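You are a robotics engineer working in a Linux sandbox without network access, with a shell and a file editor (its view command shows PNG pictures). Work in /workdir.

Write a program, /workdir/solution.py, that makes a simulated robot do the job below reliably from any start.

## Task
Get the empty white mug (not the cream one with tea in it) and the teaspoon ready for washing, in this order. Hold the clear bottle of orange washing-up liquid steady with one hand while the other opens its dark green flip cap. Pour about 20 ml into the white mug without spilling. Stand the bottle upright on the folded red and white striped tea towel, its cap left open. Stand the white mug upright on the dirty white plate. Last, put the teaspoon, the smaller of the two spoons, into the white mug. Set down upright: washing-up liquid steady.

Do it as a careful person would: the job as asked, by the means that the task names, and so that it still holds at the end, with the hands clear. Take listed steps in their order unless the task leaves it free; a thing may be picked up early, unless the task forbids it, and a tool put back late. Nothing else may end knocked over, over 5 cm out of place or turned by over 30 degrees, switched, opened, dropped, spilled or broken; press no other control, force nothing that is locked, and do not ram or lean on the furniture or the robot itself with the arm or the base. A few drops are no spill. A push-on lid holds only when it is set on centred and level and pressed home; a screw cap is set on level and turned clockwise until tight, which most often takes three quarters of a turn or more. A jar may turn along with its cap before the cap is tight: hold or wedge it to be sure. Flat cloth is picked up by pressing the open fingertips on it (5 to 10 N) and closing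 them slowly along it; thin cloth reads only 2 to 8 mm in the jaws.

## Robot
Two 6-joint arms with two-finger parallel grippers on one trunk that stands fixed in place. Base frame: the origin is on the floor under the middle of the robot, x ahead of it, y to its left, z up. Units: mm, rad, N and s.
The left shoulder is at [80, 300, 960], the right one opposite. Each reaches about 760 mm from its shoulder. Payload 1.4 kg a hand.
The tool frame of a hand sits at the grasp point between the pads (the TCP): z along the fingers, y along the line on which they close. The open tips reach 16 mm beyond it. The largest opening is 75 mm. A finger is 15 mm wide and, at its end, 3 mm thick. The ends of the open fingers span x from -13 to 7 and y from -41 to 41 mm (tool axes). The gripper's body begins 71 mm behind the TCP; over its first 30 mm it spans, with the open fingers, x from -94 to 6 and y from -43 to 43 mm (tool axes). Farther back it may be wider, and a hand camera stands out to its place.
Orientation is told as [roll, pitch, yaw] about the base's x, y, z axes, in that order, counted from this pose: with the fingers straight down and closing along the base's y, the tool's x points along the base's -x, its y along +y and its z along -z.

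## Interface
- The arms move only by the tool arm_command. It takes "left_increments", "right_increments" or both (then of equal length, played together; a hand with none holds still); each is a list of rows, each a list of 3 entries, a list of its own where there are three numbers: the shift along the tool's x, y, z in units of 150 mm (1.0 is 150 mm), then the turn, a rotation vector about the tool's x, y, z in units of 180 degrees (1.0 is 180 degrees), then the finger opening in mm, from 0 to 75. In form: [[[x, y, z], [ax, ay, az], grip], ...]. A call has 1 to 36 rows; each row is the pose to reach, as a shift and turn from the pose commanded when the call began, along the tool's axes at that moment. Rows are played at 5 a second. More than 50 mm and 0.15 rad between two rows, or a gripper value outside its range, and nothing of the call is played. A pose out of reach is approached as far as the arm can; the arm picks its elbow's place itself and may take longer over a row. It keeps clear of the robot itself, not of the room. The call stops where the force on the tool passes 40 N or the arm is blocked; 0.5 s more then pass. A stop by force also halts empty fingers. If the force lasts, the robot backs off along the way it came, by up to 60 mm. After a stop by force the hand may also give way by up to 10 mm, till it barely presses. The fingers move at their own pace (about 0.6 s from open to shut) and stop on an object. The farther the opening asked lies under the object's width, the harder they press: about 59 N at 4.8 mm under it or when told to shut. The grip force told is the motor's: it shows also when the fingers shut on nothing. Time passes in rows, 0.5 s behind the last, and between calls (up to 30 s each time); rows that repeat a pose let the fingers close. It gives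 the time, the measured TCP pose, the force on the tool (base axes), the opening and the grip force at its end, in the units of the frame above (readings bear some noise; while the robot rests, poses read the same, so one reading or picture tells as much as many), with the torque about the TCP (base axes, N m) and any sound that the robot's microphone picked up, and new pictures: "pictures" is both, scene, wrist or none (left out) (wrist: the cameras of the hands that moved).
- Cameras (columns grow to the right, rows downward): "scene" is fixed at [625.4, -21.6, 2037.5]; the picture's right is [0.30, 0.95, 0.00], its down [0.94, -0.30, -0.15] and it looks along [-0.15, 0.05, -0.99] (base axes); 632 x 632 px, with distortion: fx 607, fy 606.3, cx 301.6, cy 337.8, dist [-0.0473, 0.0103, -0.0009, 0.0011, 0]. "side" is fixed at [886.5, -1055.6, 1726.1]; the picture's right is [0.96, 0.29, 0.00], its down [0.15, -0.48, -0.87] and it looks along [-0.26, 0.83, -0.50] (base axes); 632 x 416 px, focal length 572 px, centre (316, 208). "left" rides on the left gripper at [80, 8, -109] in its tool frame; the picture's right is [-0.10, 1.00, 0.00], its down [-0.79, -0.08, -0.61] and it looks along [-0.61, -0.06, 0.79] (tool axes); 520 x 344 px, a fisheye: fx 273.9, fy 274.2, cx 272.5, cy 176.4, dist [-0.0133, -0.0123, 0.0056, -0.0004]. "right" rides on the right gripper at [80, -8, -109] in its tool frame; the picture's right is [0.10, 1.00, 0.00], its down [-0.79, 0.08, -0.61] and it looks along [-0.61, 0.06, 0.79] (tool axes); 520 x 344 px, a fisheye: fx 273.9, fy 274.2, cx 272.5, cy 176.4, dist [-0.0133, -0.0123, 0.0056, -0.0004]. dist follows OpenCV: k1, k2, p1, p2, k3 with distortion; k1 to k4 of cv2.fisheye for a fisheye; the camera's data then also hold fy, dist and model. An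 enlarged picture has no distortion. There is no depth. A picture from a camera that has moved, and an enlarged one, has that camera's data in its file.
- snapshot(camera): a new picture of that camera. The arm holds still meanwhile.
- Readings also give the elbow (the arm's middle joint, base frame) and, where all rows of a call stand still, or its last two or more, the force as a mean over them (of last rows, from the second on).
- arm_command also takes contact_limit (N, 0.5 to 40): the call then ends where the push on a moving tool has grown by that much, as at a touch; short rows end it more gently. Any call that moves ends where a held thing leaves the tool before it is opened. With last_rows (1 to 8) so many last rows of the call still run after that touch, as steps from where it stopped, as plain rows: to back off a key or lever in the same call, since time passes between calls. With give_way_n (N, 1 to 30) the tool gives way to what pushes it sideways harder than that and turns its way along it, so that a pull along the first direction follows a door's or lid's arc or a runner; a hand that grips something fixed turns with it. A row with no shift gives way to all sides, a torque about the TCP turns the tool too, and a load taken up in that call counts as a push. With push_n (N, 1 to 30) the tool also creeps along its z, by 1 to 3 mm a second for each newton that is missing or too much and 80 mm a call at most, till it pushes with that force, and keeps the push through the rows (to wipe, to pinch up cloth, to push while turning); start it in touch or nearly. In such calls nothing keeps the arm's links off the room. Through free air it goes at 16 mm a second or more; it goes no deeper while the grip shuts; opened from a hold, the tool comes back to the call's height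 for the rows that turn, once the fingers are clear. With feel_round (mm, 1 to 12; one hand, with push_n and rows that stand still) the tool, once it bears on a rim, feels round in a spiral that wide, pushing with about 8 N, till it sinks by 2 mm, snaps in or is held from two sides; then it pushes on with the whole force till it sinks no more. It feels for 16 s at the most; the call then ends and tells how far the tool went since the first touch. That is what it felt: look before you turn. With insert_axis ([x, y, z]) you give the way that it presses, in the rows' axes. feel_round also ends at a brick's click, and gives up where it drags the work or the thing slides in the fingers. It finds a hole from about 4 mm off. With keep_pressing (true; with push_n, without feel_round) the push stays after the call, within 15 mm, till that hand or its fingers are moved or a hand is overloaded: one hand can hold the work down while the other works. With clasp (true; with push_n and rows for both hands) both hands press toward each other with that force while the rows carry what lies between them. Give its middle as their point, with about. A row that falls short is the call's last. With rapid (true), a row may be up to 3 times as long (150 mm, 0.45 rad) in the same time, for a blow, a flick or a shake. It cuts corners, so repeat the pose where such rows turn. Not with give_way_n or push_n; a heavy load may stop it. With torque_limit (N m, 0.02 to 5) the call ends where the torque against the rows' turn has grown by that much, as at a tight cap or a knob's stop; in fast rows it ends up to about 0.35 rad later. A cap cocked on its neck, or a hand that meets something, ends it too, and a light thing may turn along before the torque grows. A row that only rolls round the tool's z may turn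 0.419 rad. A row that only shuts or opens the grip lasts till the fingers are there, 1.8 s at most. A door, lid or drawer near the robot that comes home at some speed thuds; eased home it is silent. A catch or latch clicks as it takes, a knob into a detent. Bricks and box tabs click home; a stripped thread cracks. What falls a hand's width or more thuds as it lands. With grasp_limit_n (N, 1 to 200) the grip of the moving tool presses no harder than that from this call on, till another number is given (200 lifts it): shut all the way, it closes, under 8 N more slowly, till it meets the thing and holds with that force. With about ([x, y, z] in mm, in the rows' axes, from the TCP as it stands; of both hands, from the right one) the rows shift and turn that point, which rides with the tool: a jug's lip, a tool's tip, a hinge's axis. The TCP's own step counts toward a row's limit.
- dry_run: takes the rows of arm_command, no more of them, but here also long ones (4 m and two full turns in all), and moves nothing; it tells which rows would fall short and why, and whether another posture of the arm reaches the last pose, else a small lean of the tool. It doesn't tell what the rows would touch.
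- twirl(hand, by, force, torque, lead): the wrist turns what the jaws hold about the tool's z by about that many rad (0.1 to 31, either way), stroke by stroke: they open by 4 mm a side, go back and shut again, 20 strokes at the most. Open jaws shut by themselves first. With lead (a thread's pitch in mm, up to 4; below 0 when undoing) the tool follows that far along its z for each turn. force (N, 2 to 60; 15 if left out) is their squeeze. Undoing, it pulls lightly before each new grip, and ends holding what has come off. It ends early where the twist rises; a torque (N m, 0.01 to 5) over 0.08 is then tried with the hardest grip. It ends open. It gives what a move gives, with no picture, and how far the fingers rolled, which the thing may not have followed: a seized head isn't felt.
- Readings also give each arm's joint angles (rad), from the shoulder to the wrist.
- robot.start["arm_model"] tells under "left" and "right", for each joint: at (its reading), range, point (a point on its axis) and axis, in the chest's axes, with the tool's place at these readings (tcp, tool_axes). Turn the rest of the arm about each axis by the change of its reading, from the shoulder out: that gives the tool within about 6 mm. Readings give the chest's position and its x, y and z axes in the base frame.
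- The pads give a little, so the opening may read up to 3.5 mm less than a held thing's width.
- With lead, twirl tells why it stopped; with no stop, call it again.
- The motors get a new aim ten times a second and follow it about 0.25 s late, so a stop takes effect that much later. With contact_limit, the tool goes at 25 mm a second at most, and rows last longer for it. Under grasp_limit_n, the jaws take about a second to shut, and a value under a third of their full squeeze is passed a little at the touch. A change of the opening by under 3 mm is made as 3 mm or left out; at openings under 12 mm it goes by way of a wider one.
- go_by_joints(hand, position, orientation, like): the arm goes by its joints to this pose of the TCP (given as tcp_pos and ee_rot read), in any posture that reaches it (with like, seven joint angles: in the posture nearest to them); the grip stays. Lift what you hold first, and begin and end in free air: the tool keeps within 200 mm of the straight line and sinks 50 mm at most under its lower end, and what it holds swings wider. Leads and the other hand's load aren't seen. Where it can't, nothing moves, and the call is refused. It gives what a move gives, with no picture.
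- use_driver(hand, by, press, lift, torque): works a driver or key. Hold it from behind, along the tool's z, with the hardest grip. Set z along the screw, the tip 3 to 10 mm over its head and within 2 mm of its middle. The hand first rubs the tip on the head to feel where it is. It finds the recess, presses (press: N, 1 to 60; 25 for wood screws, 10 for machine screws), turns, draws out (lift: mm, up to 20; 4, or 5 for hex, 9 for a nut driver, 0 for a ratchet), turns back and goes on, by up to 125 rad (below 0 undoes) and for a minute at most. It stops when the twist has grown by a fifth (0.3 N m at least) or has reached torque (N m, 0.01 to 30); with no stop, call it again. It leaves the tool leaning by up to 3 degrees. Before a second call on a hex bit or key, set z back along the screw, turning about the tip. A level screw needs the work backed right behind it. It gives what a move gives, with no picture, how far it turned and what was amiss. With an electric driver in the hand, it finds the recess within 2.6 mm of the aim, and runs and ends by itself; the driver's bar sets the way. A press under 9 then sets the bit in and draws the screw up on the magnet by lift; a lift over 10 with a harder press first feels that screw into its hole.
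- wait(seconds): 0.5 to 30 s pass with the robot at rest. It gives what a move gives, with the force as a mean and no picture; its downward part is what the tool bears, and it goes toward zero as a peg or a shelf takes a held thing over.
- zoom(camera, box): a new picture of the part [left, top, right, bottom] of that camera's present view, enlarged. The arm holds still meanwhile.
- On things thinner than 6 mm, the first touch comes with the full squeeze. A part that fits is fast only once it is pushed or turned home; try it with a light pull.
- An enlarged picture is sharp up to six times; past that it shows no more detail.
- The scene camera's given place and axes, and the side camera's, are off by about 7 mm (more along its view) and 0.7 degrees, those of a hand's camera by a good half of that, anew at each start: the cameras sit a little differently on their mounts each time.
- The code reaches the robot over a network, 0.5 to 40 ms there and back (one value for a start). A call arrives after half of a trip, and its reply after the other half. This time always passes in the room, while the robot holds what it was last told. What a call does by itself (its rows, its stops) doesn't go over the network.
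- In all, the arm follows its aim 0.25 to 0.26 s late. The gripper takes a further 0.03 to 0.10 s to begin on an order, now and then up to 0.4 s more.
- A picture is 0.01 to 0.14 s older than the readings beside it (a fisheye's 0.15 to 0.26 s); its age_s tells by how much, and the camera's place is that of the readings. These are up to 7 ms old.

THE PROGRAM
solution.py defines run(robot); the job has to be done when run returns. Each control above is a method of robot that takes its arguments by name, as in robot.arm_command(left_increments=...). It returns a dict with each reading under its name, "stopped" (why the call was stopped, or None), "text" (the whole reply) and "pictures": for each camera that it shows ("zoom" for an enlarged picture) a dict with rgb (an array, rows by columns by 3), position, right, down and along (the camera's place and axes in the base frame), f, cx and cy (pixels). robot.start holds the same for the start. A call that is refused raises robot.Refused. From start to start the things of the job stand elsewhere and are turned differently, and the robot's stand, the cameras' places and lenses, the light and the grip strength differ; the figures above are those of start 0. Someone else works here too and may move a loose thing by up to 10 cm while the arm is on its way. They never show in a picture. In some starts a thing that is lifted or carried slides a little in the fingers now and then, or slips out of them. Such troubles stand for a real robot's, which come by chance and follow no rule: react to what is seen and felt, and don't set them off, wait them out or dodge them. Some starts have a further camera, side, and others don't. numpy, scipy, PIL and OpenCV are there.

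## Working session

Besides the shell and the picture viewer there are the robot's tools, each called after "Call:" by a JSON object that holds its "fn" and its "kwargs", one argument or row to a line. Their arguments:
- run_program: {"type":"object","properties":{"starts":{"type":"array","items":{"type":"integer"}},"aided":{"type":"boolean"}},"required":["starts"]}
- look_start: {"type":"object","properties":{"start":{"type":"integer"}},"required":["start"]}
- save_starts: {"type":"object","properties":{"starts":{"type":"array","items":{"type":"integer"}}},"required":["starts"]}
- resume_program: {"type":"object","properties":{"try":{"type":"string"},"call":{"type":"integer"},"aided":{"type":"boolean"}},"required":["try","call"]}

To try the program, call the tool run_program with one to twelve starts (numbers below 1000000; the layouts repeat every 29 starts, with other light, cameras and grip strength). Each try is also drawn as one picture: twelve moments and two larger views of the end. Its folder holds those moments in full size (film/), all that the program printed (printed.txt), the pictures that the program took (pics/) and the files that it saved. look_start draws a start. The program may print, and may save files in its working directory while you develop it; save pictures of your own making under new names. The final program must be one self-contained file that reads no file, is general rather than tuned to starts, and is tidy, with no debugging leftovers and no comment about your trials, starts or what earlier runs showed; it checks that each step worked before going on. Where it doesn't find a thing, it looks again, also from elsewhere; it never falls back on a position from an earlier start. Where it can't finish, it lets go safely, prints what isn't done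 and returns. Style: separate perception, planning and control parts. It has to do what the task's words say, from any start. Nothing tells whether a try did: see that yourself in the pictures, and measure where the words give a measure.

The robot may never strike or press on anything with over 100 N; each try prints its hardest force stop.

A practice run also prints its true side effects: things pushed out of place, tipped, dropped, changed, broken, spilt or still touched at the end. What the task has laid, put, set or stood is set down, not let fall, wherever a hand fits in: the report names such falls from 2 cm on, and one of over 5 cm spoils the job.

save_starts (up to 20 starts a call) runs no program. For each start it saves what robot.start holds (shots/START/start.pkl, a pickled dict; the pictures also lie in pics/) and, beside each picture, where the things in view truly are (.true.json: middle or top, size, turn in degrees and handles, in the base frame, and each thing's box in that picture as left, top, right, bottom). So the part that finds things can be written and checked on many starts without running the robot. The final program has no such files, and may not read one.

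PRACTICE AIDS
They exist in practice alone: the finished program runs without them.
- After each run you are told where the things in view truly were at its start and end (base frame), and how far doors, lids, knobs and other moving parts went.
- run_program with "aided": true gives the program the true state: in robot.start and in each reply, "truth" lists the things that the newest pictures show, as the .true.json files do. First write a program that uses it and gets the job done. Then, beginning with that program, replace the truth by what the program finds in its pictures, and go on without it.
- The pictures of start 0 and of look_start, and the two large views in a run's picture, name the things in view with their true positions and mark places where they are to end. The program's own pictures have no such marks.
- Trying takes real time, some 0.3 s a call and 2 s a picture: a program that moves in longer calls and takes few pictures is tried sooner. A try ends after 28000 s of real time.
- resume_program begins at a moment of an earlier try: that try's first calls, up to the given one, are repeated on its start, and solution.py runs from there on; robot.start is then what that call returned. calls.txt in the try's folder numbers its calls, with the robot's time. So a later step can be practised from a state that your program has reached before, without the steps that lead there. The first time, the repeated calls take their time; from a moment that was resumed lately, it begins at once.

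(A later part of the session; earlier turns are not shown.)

```bash
cd /workdir && ls -la . src dev && cat src/10_head.py
```

```text
.:
total 60
drwxr-xr-x  9 agent agent  4096 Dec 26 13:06 .
drwxr-xr-x 22 root  root   4096 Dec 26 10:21 ..
drwxr-xr-x  2 agent agent  4096 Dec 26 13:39 dev
drwxr-xr-x  2 agent agent  4096 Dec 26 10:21 pics
-rw-r--r--  1 agent agent   767 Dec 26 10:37 pics.py
drwxr-xr-x 44 agent agent  4096 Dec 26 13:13 runs
-rw-r--r--  1 agent agent   570 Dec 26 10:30 sheet.py
drwxr-xr-x 22 agent agent  4096 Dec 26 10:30 shots
-rw-r--r--  1 agent agent 13598 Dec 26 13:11 solution.py
drwxr-xr-x  2 agent agent  4096 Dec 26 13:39 src
drwxr-xr-x  3 agent agent  4096 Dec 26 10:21 start0
drwxr-xr-x  2 agent agent  4096 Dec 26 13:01 view

dev:
total 88
drwxr-xr-x 2 agent agent 4096 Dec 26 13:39 .
drwxr-xr-x 9 agent agent 4096 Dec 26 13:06 ..
-rw-r--r-- 1 agent agent  983 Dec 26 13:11 c1.py
-rw-r--r-- 1 agent agent 1536 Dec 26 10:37 e1.py
-rw-r--r-- 1 agent agent  854 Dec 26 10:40 e2.py
-rw-r--r-- 1 agent agent 1296 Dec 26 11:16 e3.py
-rw-r--r-- 1 agent agent 1515 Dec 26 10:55 e4.py
-rw-r--r-- 1 agent agent 1205 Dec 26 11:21 e5.py
-rw-r--r-- 1 agent agent 1262 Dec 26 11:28 e6.py
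-rw-r--r-- 1 agent agent 1243 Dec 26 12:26 e7.py
-rw-r--r-- 1 agent agent  541 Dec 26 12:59 e8.py
-rw-r--r-- 1 agent agent 1064 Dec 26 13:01 handview.py
-rw-r--r-- 1 agent agent  870 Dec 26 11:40 layouts.py
-rw-r--r-- 1 agent agent 5861 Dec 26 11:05 lib0.py
-rw-r--r-- 1 agent agent  551 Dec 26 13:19 looks.py
-rw-r--r-- 1 agent agent 1339 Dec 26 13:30 t_cl.py
-rw-r--r-- 1 agent agent 2270 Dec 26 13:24 t_geo.py
-rw-r--r-- 1 agent agent  857 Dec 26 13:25 t_mug.py
-rw-r--r-- 1 agent agent 4922 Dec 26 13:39 t_plan.py
-rw-r--r-- 1 agent agent 1488 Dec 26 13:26 t_scene.py

src:
total 60
drwxr-xr-x 2 agent agent  4096 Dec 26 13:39 .
drwxr-xr-x 9 agent agent  4096 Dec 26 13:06 ..
-rw-r--r-- 1 agent agent  7340 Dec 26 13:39 10_head.py
-rw-r--r-- 1 agent agent 15898 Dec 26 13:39 20_perception.py
-rw-r--r-- 1 agent agent 20145 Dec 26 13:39 30_planning.py
-rw-r--r-- 1 agent agent  5476 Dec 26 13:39 40_control.py
"""Get the white mug and the teaspoon ready for washing.

The file has five parts: geometry, perception, planning, control and the job itself.
Lengths are in mm, angles in rad and forces in N. A pose is a 4x4 matrix in the base frame as the
scene camera measures it; each arm's model is shifted into that frame by what its hand camera sees.
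"""
from dataclasses import dataclass, field
from functools import cached_property
from itertools import product

import cv2
import numpy as np
from scipy import ndimage, optimize
from scipy.sparse.csgraph import dijkstra
from scipy.spatial.transform import Rotation

# ======================================================================================
# Geometry: the things, poses and the arms' kinematics
# ======================================================================================

rad = np.radians
UP = np.array([0.0, 0.0, 1.0])
WORKTOP = 900.0

# A thing's frame has its origin where it stands. Its x runs along the bottle's wide side (the
# cap's tab is toward -y, the hinge toward +y), toward the mug's handle or toward the spoon's bowl.
BOTTLE_SECTIONS = ((41.4, 22.4, 4.0), (41.4, 22.4, 162.5), (37.0, 20.3, 178.0))
BOTTLE_THICKNESS = 44.6
FLANGE_RADIUS, COLLAR_RADIUS, COLLAR_FOOT, COLLAR_TOP = 18.2, 15.3, 194.5, 213.5
LID_RADIUS, LID_TOP, HINGE_OFFSET = 12.5, 222.2, 14.0
TAB_REACH, TAB_HALF_WIDTH = 15.8, 6.3
MUG_RADIUS, MUG_BORE, MUG_HEIGHT, MUG_FLOOR = 39.4, 36.1, 95.0, 6.0
PLATE_RADIUS, PLATE_RIM, PLATE_WELL = 100.0, 19.0, 6.0
TOWEL_SIDE, TOWEL_HEIGHT = 160.0, 16.0
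SPOON_LENGTH = 140.0
SUPPORT_HEIGHT = {"towel": TOWEL_HEIGHT, "plate": PLATE_WELL}
PARKED = np.array([0.0, -0.7, 1.9, 0.75, np.pi / 2, 0.0])


class Trouble(Exception):
    """A step did not go as planned."""


def shift(x=0.0, y=0.0, z=0.0):
    """Translations; the arguments broadcast."""
    x, y, z = np.broadcast_arrays(x, y, z)
    pose = np.zeros(x.shape + (4, 4)) + np.eye(4)
    pose[..., 0, 3], pose[..., 1, 3], pose[..., 2, 3] = x, y, z
    return pose


def turn(axis, angle):
    """Rotations about the axis "x", "y" or "z"."""
    i, j = {"x": (1, 2), "y": (2, 0), "z": (0, 1)}[axis]
    pose = np.zeros(np.shape(angle) + (4, 4)) + np.eye(4)
    pose[..., i, i] = pose[..., j, j] = np.cos(angle)
    pose[..., j, i], pose[..., i, j] = np.sin(angle), -np.sin(angle)
    return pose


def standing(x, y, yaw=0.0, z=WORKTOP):
    return shift(x, y, z) @ turn("z", yaw)


def pointing(yaw, pitch):
    """Orientation of a hand whose fingers point toward yaw and downward by pitch."""
    return turn("z", yaw) @ turn("y", np.pi / 2 + np.asarray(pitch))


def inverse(pose):
    return np.linalg.inv(pose)


def place_of(pose):
    return pose[..., :3, 3]


def yaw_of(pose):
    return np.arctan2(pose[..., 1, 0], pose[..., 0, 0])


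def transform(pose, points):
    """Points of a pose's frame in the outer frame."""
    points = np.asarray(points, float)
    if points.ndim == 1:
        return pose[..., :3, :3] @ points + pose[..., :3, 3]
    return points @ np.swapaxes(pose[..., :3, :3], -1, -2) + pose[..., None, :3, 3]


def wrap(angle):
    return (angle + np.pi) % (2 * np.pi) - np.pi


def length(vectors):
    return np.linalg.norm(vectors, axis=-1)


def rotation_vector(pose):
    return Rotation.from_matrix(pose[..., :3, :3]).as_rotvec()


def straight(start, end):
    """Closely spaced poses on the straight way from one pose to another."""
    spin = rotation_vector(inverse(start) @ end)
    step = place_of(end) - place_of(start)
    share = np.linspace(0, 1, 2 + int(max(length(step) / 8, length(spin) / 0.05)))[:, None]
    poses = shift(*(place_of(start) + share * step).T)
    poses[:, :3, :3] = start[:3, :3] @ Rotation.from_rotvec(share * spin).as_matrix()
    return poses


def through(*poses):
    return np.concatenate([straight(a, b) for a, b in zip(poses, poses[1:])])


class Kinematics:
    """One arm: a swivel, three parallel bends, a sideways tilt of the wrist and a roll."""

    LIMITS = np.array([[-2.583, -1.536, 0.035, -1.536, 0.035, -2.059],
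                       [3.019, 2.059, 3.054, 1.536, 3.107, 2.059]])
    SHOULDER, UPPER_ARM, FOREARM, FOREARM_KINK, WRIST = 20.0, 264.0, 252.24, 0.2402, 73.9
    TOOL = shift(43.8, 0.0, 166.4)
    LEAST_ELBOW_BEND, MOST_WRIST_TILT = 0.22, rad(76)

    def __init__(self, side, chest):
        self.side = side
        self.sign = -1 if side == "left" else 1
        self.mount = np.asarray(chest, float) + [60.0, -300.0 * self.sign, 0.0]
        self.offset, self.zero = np.zeros(3), np.zeros(6)

    @property
    def origin(self):
        return self.mount + self.offset

    def frames(self, joints):
        """The frame behind each joint, and last the tool's."""
        swivel, shoulder, elbow, bend, tilt, roll = np.moveaxis(joints + self.zero, -1, 0)
        links = [turn("z", self.sign * swivel),
                 shift(self.SHOULDER) @ turn("y", shoulder),
                 shift(z=self.UPPER_ARM) @ turn("y", elbow - self.FOREARM_KINK),
                 shift(z=self.FOREARM) @ turn("y", bend + self.FOREARM_KINK),
                 shift(z=self.WRIST) @ turn("x", self.sign * (tilt - np.pi / 2)),
                 turn("z", self.sign * roll),
                 self.TOOL]
        frames = [shift(*self.origin)]
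        for link in links:
            frames.append(frames[-1] @ link)
        return frames[1:]

    def pose(self, joints):
        return self.frames(joints)[-1]

    def solve(self, pose):
        """Joint angles for tool poses, and their slack to the nearest limit (below 0: out of reach)."""
        wrist = place_of(pose @ inverse(self.TOOL)) - self.origin
        swivel = np.arctan2(wrist[..., 1], wrist[..., 0])
        local = turn("z", -swivel) @ pose
        tilt = -np.arcsin(np.clip(local[..., 1, 2], -1, 1))
        roll = np.arctan2(local[..., 1, 0], local[..., 1, 1])
        slope = np.arctan2(local[..., 0, 2], local[..., 2, 2]) % (2 * np.pi)
        out = length(wrist[..., :2]) - self.SHOULDER - self.WRIST * np.sin(slope)
        rise = wrist[..., 2] - self.WRIST * np.cos(slope)
        upper, fore = self.UPPER_ARM, self.FOREARM
        elbow = np.arccos(np.clip((out ** 2 + rise ** 2 - upper ** 2 - fore ** 2) / (2 * upper * fore), -1, 1))
        shoulder = np.arctan2(out, rise) - np.arctan2(fore * np.sin(elbow), upper + fore * np.cos(elbow))
        joints = np.stack([self.sign * swivel, shoulder, elbow + self.FOREARM_KINK,
                           slope - shoulder - elbow - self.FOREARM_KINK,
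                           np.pi / 2 + self.sign * tilt, self.sign * roll], -1) - self.zero
        slack = np.minimum(joints - self.LIMITS[0], self.LIMITS[1] - joints).min(-1)
        return joints, np.minimum.reduce([slack, elbow - self.LEAST_ELBOW_BEND, self.MOST_WRIST_TILT - abs(tilt)])

    def jacobian(self, joints, point):
        """How a point that rides with the tool moves and turns with each joint: [..., joint, 6]."""
        frames = self.frames(joints)
        point = transform(frames[-1], point)
        signs = [self.sign, 1, 1, 1, self.sign, self.sign]
        axes = [sign * frame[..., :3, column] for frame, column, sign in zip(frames, (2, 1, 1, 1, 0, 2), signs)]
        return np.stack([np.concatenate([np.cross(axis, point - place_of(frame)), axis], -1)
                         for frame, axis in zip(frames, axes)], -2)
```

```bash
cd /workdir && cat src/20_perception.py
```

```text
# ======================================================================================
# Perception: finding the things in pictures
# ======================================================================================

CELL = 2.0
GRID = np.stack(np.meshgrid(np.arange(-200, 1000, CELL), np.arange(-950, 950, CELL), indexing="ij"), -1)


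def camera_pose(picture):
    pose = shift(*picture["position"])
    pose[:3, :3] = np.transpose([picture["right"], picture["down"], picture["along"]])
    return pose


def look_up(image, pixels, border=cv2.BORDER_REPLICATE):
    """Interpolated values of an image at pixels [..., (column, row)]."""
    maps = np.ascontiguousarray(pixels.reshape(-1, *pixels.shape[-2:]), np.float32)
    values = cv2.remap(image, maps, None, cv2.INTER_LINEAR, borderMode=border)
    return values.reshape(pixels.shape[:-1] + image.shape[2:])


def blur(image, sigma):
    return cv2.GaussianBlur(np.asarray(image, np.float32), (0, 0), sigma)


def gradients(image):
    return [cv2.Sobel(image, cv2.CV_32F, *order) / 8 for order in ((1, 0), (0, 1))]


def disc(radius):
    return cv2.getStructuringElement(cv2.MORPH_ELLIPSE, (2 * int(radius / CELL) + 1,) * 2)


def brightness(colour):
    return colour.mean(-1)


def tealness(colour):
    return colour[..., 1] - colour[..., 0] - abs(colour[..., 1] - colour[..., 2])


def redness(colour):
    return colour[..., 0] - colour[..., 1:].max(-1)


def warmth(colour):
    return colour[..., 0] - colour[..., 2]


class View:
    """A picture, in logarithmic colours, with the camera that took it."""

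    def __init__(self, picture, camera=None):
        self.picture = picture
        self.camera = camera_pose(picture) if camera is None else camera
        self.colour = np.log(picture["rgb"].astype(np.float32) + 12)
        self.size = np.array(self.colour.shape[1::-1])
        self.softened = {}

    def project(self, points):
        x, y, z = np.moveaxis((points - place_of(self.camera)) @ self.camera[:3, :3], -1, 0)
        model, k = self.picture.get("model"), self.picture.get("dist")
        if model == "fisheye":
            off_axis = np.hypot(x, y) + 1e-9
            angle = np.arctan2(off_axis, z)
            gain = angle * np.polyval([*k[::-1], 1], angle ** 2) / off_axis
            x, y = x * gain, y * gain
        else:
            x, y = x / np.maximum(z, 1), y / np.maximum(z, 1)
            if k is not None:
                square = np.minimum(x * x + y * y, 2)
                gain = 1 + k[0] * square + k[1] * square ** 2 + 2 * k[2] * y + 2 * k[3] * x
                x, y = x * gain + k[3] * square, y * gain + k[2] * square
        return np.stack([self.picture["cx"] + self.picture["f"] * x,
                         self.picture["cy"] + self.picture.get("fy", self.picture["f"]) * y], -1)

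    def scale(self, point):
        """Pixels per mm at a point."""
        return self.picture["f"] / length(point - place_of(self.camera))

    def shows(self, points):
        pixels = self.project(points)
        return ((pixels > 1) & (pixels < self.size - 2)).all(-1)

    def colours(self, points):
        return look_up(self.colour, self.project(points))

    def box(self, point, radius):
        """The part of the picture to enlarge for a look at a point's surroundings."""
        half = np.clip(radius * self.scale(point), self.size[0] / 12, self.size[1] / 2 - 1)
        centre = np.clip(self.project(point), half, self.size - half)
        return [int(value) for value in (*(centre - half), *(centre + half))]

    @cached_property
    def edges(self):
        """Each pixel's edge direction as a doubled angle, of length up to one."""
        across, down = gradients(blur(self.colour, 1.0))
        field = np.dstack([(down ** 2 - across ** 2).sum(-1), -2 * (across * down).sum(-1)])
        return field / ((across ** 2 + down ** 2).sum(-1, keepdims=True) + 0.035 ** 2)

    def agreement(self, outline, poses, tolerance=1.0):
        """How well an outline [n, 2, 3] lies on the picture's edges (up to one) at each of the poses."""
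        if tolerance not in self.softened:
            self.softened[tolerance] = blur(self.edges, tolerance)
        start, end = (self.project(transform(poses, outline[:, i])) for i in (0, 1))
        edges = look_up(self.softened[tolerance], (start + end) / 2, cv2.BORDER_CONSTANT)
        dx, dy = np.moveaxis(end - start, -1, 0)
        alike = (edges[..., 0] * (dx * dx - dy * dy) + edges[..., 1] * 2 * dx * dy) / (dx * dx + dy * dy + 1e-6)
        return alike.mean(-1)

    def fit(self, outline, pose, spread):
        """Shift and turn a thing, within spread (x, y, z, yaw), onto the edges. Gives pose and agreement."""
        random, moves, spread = np.random.default_rng(0), np.zeros((1, 4)), np.array(spread, float)
        tolerance = self.scale(place_of(pose)) * spread[:3].max() / 12
        for count, shrink in [(3000, 0.3)] + [(500, 0.6)] * 8:
            moves = np.vstack([moves, random.choice(moves, count) + spread * random.uniform(-1, 1, (count, 4))])
            poses = shift(*moves[:, :3].T) @ pose @ turn("z", moves[:, 3])
            ranking = np.argsort(-self.agreement(outline, poses, max(tolerance, 1.0)))
            moves, spread, tolerance = moves[ranking[:25]], spread * shrink, tolerance * 0.65
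        return poses[ranking[0]], float(self.agreement(outline, poses[ranking[0]]))


# --- Outlines: short strokes along the edges that a thing shows, in its own frame


def ring(radius, height, count=48):
    angles = np.linspace(0, 2 * np.pi, count, endpoint=False)
    return np.stack([radius * np.cos(angles), radius * np.sin(angles), np.full(count, float(height))], -1)


def bottle_body():
    oval = np.sign(ring(1, 1)) * abs(ring(1, 1)) ** 0.8
    return np.vstack([oval * section for section in BOTTLE_SECTIONS])


def strokes(corners, count, closed=True, drawn=np.asarray):
    """A chain of corners cut into strokes that are equally long as drawn."""
    corners = np.array([*corners, corners[0]] if closed else corners, float)
    along = np.concatenate([[0], np.cumsum(length(np.diff(drawn(corners), axis=0)))])
    points = np.stack([np.interp(np.linspace(0, along[-1], count + 1), along, axis) for axis in corners.T], -1)
    return np.stack([points[:-1], points[1:]], 1)


def silhouette(view, pose, points, count):
    """The outline of a convex body."""
    def drawn(corners):
        return view.project(transform(pose, corners)).astype(np.float32)
    return strokes(points[cv2.convexHull(drawn(points), returnPoints=False).ravel()], count, drawn=drawn)


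def hinged(angle):
    """The lid's motion in the bottle's frame."""
    return shift(0, HINGE_OFFSET, COLLAR_TOP) @ turn("x", -angle) @ shift(0, -HINGE_OFFSET, -COLLAR_TOP)


def lid_outline(view, bottle, angle):
    lid = np.vstack([ring(LID_RADIUS, COLLAR_TOP), ring(LID_RADIUS, LID_TOP - 1.2)])
    return silhouette(view, bottle, transform(hinged(angle), lid), 24)


def cap_outline(view, bottle):
    """The collar as seen from above."""
    collar = np.vstack([ring(FLANGE_RADIUS, COLLAR_FOOT), ring(COLLAR_RADIUS, COLLAR_TOP)])
    return np.vstack([silhouette(view, bottle, collar, 24), strokes(ring(COLLAR_RADIUS, COLLAR_TOP), 24)])


def bottle_outline(view, bottle, lid_angle):
    tab = [(x * TAB_HALF_WIDTH, y, LID_TOP) for x, y in ((-1, -9), (-1, -TAB_REACH), (1, -TAB_REACH), (1, -9))]
    return np.vstack([silhouette(view, bottle, bottle_body(), 40), cap_outline(view, bottle),
                      lid_outline(view, bottle, lid_angle), strokes(transform(hinged(lid_angle), tab), 32)])


def collar_outline(view, bottle):
    """The side of the cap's collar that faces the camera."""
    eye = transform(inverse(bottle), place_of(view.camera))
    facing = turn("z", np.arctan2(eye[1], eye[0]) - rad(82.5))
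    foot, top = (transform(facing, ring(COLLAR_RADIUS, height)[:23]) for height in (COLLAR_FOOT + 1, COLLAR_TOP))
    return strokes(np.vstack([foot, top[::-1]]), 90)


def rim_outline():
    return np.vstack([strokes(ring(radius, MUG_HEIGHT - 1.5), 48) for radius in (MUG_RADIUS, MUG_BORE)])


def spoon_corners():
    side = np.array([(-70, 1.5, 2), (-67, 4.4, 2), (-45, 4.4, 4), (-20, 3.6, 8), (8, 2.2, 12), (18, 2.3, 12),
                     (23, 3.6, 11), (28, 9.6, 10), (36, 13.5, 10), (45, 14.5, 10), (55, 12.8, 10), (64, 8.5, 10),
                     (70, 2.5, 10)])
    return np.vstack([side, side[::-1] * [1, -1, 1]])


# --- The search of the whole worktop


def cells(points):
    """Where points lie in the grid, as (column, row)."""
    return ((points[..., :2] - GRID[0, 0]) / CELL)[..., ::-1]


def grid_points(height):
    return np.dstack([GRID, np.full(GRID.shape[:2], WORKTOP + height)])


def stencil(corners, yaw=0.0):
    """A shape drawn to the grid's scale, weighted by its perimeter."""
    pixels = transform(turn("z", yaw), corners)[:, 1::-1] / CELL
    half = int(length(pixels).max()) + 2
    fine = cv2.fillPoly(np.zeros((8 * half + 4,) * 2, np.float32), [np.int32((pixels + half + 0.5) * 4)], 1.0)
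    shape = cv2.resize(fine, (2 * half + 1,) * 2, interpolation=cv2.INTER_AREA)
    return shape / cv2.arcLength(np.float32(pixels), True)


def match_map(feature, stencils, softness=0.05):
    """For each cell, the share of the best stencil's border along which the feature falls outward."""
    across, down = gradients(blur(feature, 0.7))
    size = np.hypot(across, down) + softness
    outflow = -gradients(across / size)[0] - gradients(down / size)[1]
    scores = np.array([cv2.filter2D(outflow, -1, shape) for shape in stencils])
    return scores.max(0), scores.argmax(0)


def peaks(scores, count):
    """The best cells within the arms' range, at least 30 mm apart."""
    in_range = np.hypot(GRID[..., 0] - 60, abs(GRID[..., 1]) - 300) < 900
    rows, columns = np.nonzero((scores == cv2.dilate(scores, disc(30))) & in_range)
    best = np.argsort(-scores[rows, columns])[:count]
    return list(zip(rows[best], columns[best]))


def find_plate(view):
    scores, _ = match_map(brightness(view.colours(grid_points(PLATE_RIM))), [stencil(ring(PLATE_RADIUS, 0))])
    cell = peaks(scores, 1)[0]
    return view.fit(strokes(ring(PLATE_RADIUS - 0.5, PLATE_RIM - 1), 96), standing(*GRID[cell]), (5, 5, 0, 0))[0], scores[cell]


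def find_towel(view):
    red = np.uint8(redness(view.colours(grid_points(TOWEL_HEIGHT - 3))) > 0.45)
    cloth = cv2.morphologyEx(red, cv2.MORPH_CLOSE, disc(14)).astype(np.float32)
    yaws = np.arange(0, np.pi / 2, rad(5))
    square = transform(turn("z", np.pi / 4), ring(TOWEL_SIDE / np.sqrt(2), 0, 4))
    stencils = [stencil(square, yaw) for yaw in yaws]
    scores, best = match_map(cloth, stencils)
    cover = np.max([cv2.filter2D(cloth, -1, shape / shape.sum()) for shape in stencils], 0)
    cell = peaks(scores / 4 + cover, 1)[0]
    return standing(*GRID[cell], yaws[best[cell]]), cover[cell]


def spot_cap(view):
    teal = tealness(view.colours(grid_points(COLLAR_TOP)))
    scores = cv2.filter2D(teal.clip(0, 0.3), -1, disc(14) / disc(14).sum())
    cell = peaks(scores, 1)[0]
    return standing(*GRID[cell]), scores[cell]


def spot_mug(view, plate):
    """The rim of a mug's size that is most nearly as white and bright as the plate's."""
    white = np.median(view.colours(transform(plate, ring(PLATE_RADIUS - 9, PLATE_RIM - 3))), 0)
    band = np.vstack([ring(MUG_RADIUS + 1, 0)[[*range(48), 0]], ring(MUG_BORE - 2, 0)[[0, *range(47, -1, -1)]]])
    scores, _ = match_map(brightness(view.colours(grid_points(MUG_HEIGHT))), [stencil(band)])
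    ranked = []
    for cell in peaks(scores, 8):
        mug, roundness = view.fit(strokes(ring(MUG_RADIUS, MUG_HEIGHT), 48), standing(*GRID[cell]), (5, 5, 0, 0))
        rim = np.median(view.colours(transform(mug, ring(MUG_RADIUS - 2, MUG_HEIGHT))), 0) - white
        ranked.append((mug, roundness - 3 * abs(warmth(rim)) + 2 * min(brightness(rim) + 0.1, 0)))
    return max(ranked, key=lambda entry: entry[1])


def find_worktop(view):
    """Each cell's distance beyond the front edge: the line where the warm floor gives way to the cool stone."""
    seen = view.shows(grid_points(0))
    slope = np.stack(gradients(blur(warmth(view.colours(grid_points(0))), 2))[::-1], -1)[seen]
    fall, places = -slope / (length(slope)[:, None] + 0.01), GRID[seen]
    strong = length(fall) > 0.3
    lines = []
    for normal in ring(1, 0, 720)[np.r_[-160:160], :2]:
        votes = np.bincount((places[strong] @ normal / 4).clip(0).astype(int), fall[strong] @ normal)[40:160]
        lines.append((votes.max(), *normal, 4 * (np.argmax(votes) + 40.5)))
    _, x, y, distance = max(lines)
    return GRID @ [x, y] - distance


def covered(view, points):
    """The cells that a convex body hides or covers in the picture."""
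    eye = place_of(view.camera)
    shadow = eye + (points - eye) * (eye[2] - WORKTOP) / (eye[2] - points[:, 2:])
    corners = cv2.convexHull(np.int32(cells(shadow)))
    return cv2.fillConvexPoly(np.zeros(GRID.shape[:2], np.uint8), corners, 1)


def find_clutter(view, searched):
    """The searched cells that other things take up. Marks too small to be things are left out."""
    across, down = gradients(blur(view.colours(grid_points(0)), 0.8))
    steepness = np.sqrt((across ** 2 + down ** 2).sum(-1))
    grain = cv2.medianBlur(np.uint8(steepness.clip(0, 0.04) * 5000), 45) / 5000
    edges = np.uint8((steepness > np.maximum(3.6 * grain, 0.06)) & searched)
    labels, _ = ndimage.label(cv2.morphologyEx(edges, cv2.MORPH_CLOSE, disc(4)))
    spans = [max(side.stop - side.start for side in box) * CELL for box in ndimage.find_objects(labels)]
    return ndimage.binary_fill_holes(np.array([0, *spans])[labels] > 72)


def spot_spoons(view, searched):
    """The likeliest places of the teaspoon, best first. Longer cutlery runs on beyond the shape's ends."""
    colour = view.colours(grid_points(8))
    contrast = colour - cv2.medianBlur(np.uint8(colour * 45), 35) / np.float32(45)
    feature = np.minimum(abs(brightness(contrast)) + 2 * abs(warmth(contrast)), 0.45)
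    yaws = np.arange(0, 2 * np.pi, rad(4))
    scores, best = match_map(feature, [stencil(spoon_corners(), yaw) for yaw in yaws])
    beyond = np.array([(x, y, 0) for x in range(76, 100, 2) for y in range(-14, 15, 2)])
    ranked = []
    for cell in peaks(scores * searched, 6):
        spoon = standing(*GRID[cell], yaws[best[cell]])
        ends = look_up(feature * searched, cells(transform(spoon @ turn("z", np.array([0, np.pi])), beyond)))
        profiles = ends.reshape(2, 12, 15).mean(1)
        running_on = (profiles[:, 3:-3].max(1) - profiles.min(1)).max()
        ranked.append((spoon, scores[cell] - running_on))
    return sorted(ranked, key=lambda entry: -entry[1])


# --- Close looks


def measure_bottle(view, guess, lid_angle):
    guess = view.fit(cap_outline(view, guess), guess, (8, 8, 0, 0))[0]
    turned = guess @ turn("z", np.arange(0, 2 * np.pi, rad(4)))
    guess = max(turned, key=lambda pose: view.agreement(bottle_outline(view, pose, lid_angle), pose, 2.0))
    fits = [view.fit(bottle_outline(view, pose, lid_angle), pose, (2, 2, 0, 0.12))
            for pose in guess @ turn("z", np.array([0, np.pi]))]
    return max(fits, key=lambda entry: entry[1])


def measure_mug(view, guess):
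    mug, score = view.fit(rim_outline(), guess, (8, 8, 0, 0))
    turned = mug @ turn("z", np.arange(0, 2 * np.pi, rad(3)))
    sides = np.vstack([strokes([(44, y, 82), (56, y, 84), (68, y, 78)], 8, closed=False) for y in (-6.5, 6.5)])
    top, left, right = (brightness(view.colours(transform(turned, sides[:8, 0] * [1, y, 1]))) for y in (0, -2, 2))
    standing_out = np.minimum(top - left, 0.4).mean(-1) + np.minimum(top - right, 0.4).mean(-1)
    return turned[np.argmax(view.agreement(sides, turned, 2.0) + standing_out)], score


def measure_spoon(view, guess, spread=(10, 10, 0, 0.12)):
    return view.fit(strokes(spoon_corners(), 130), guess, spread)
```

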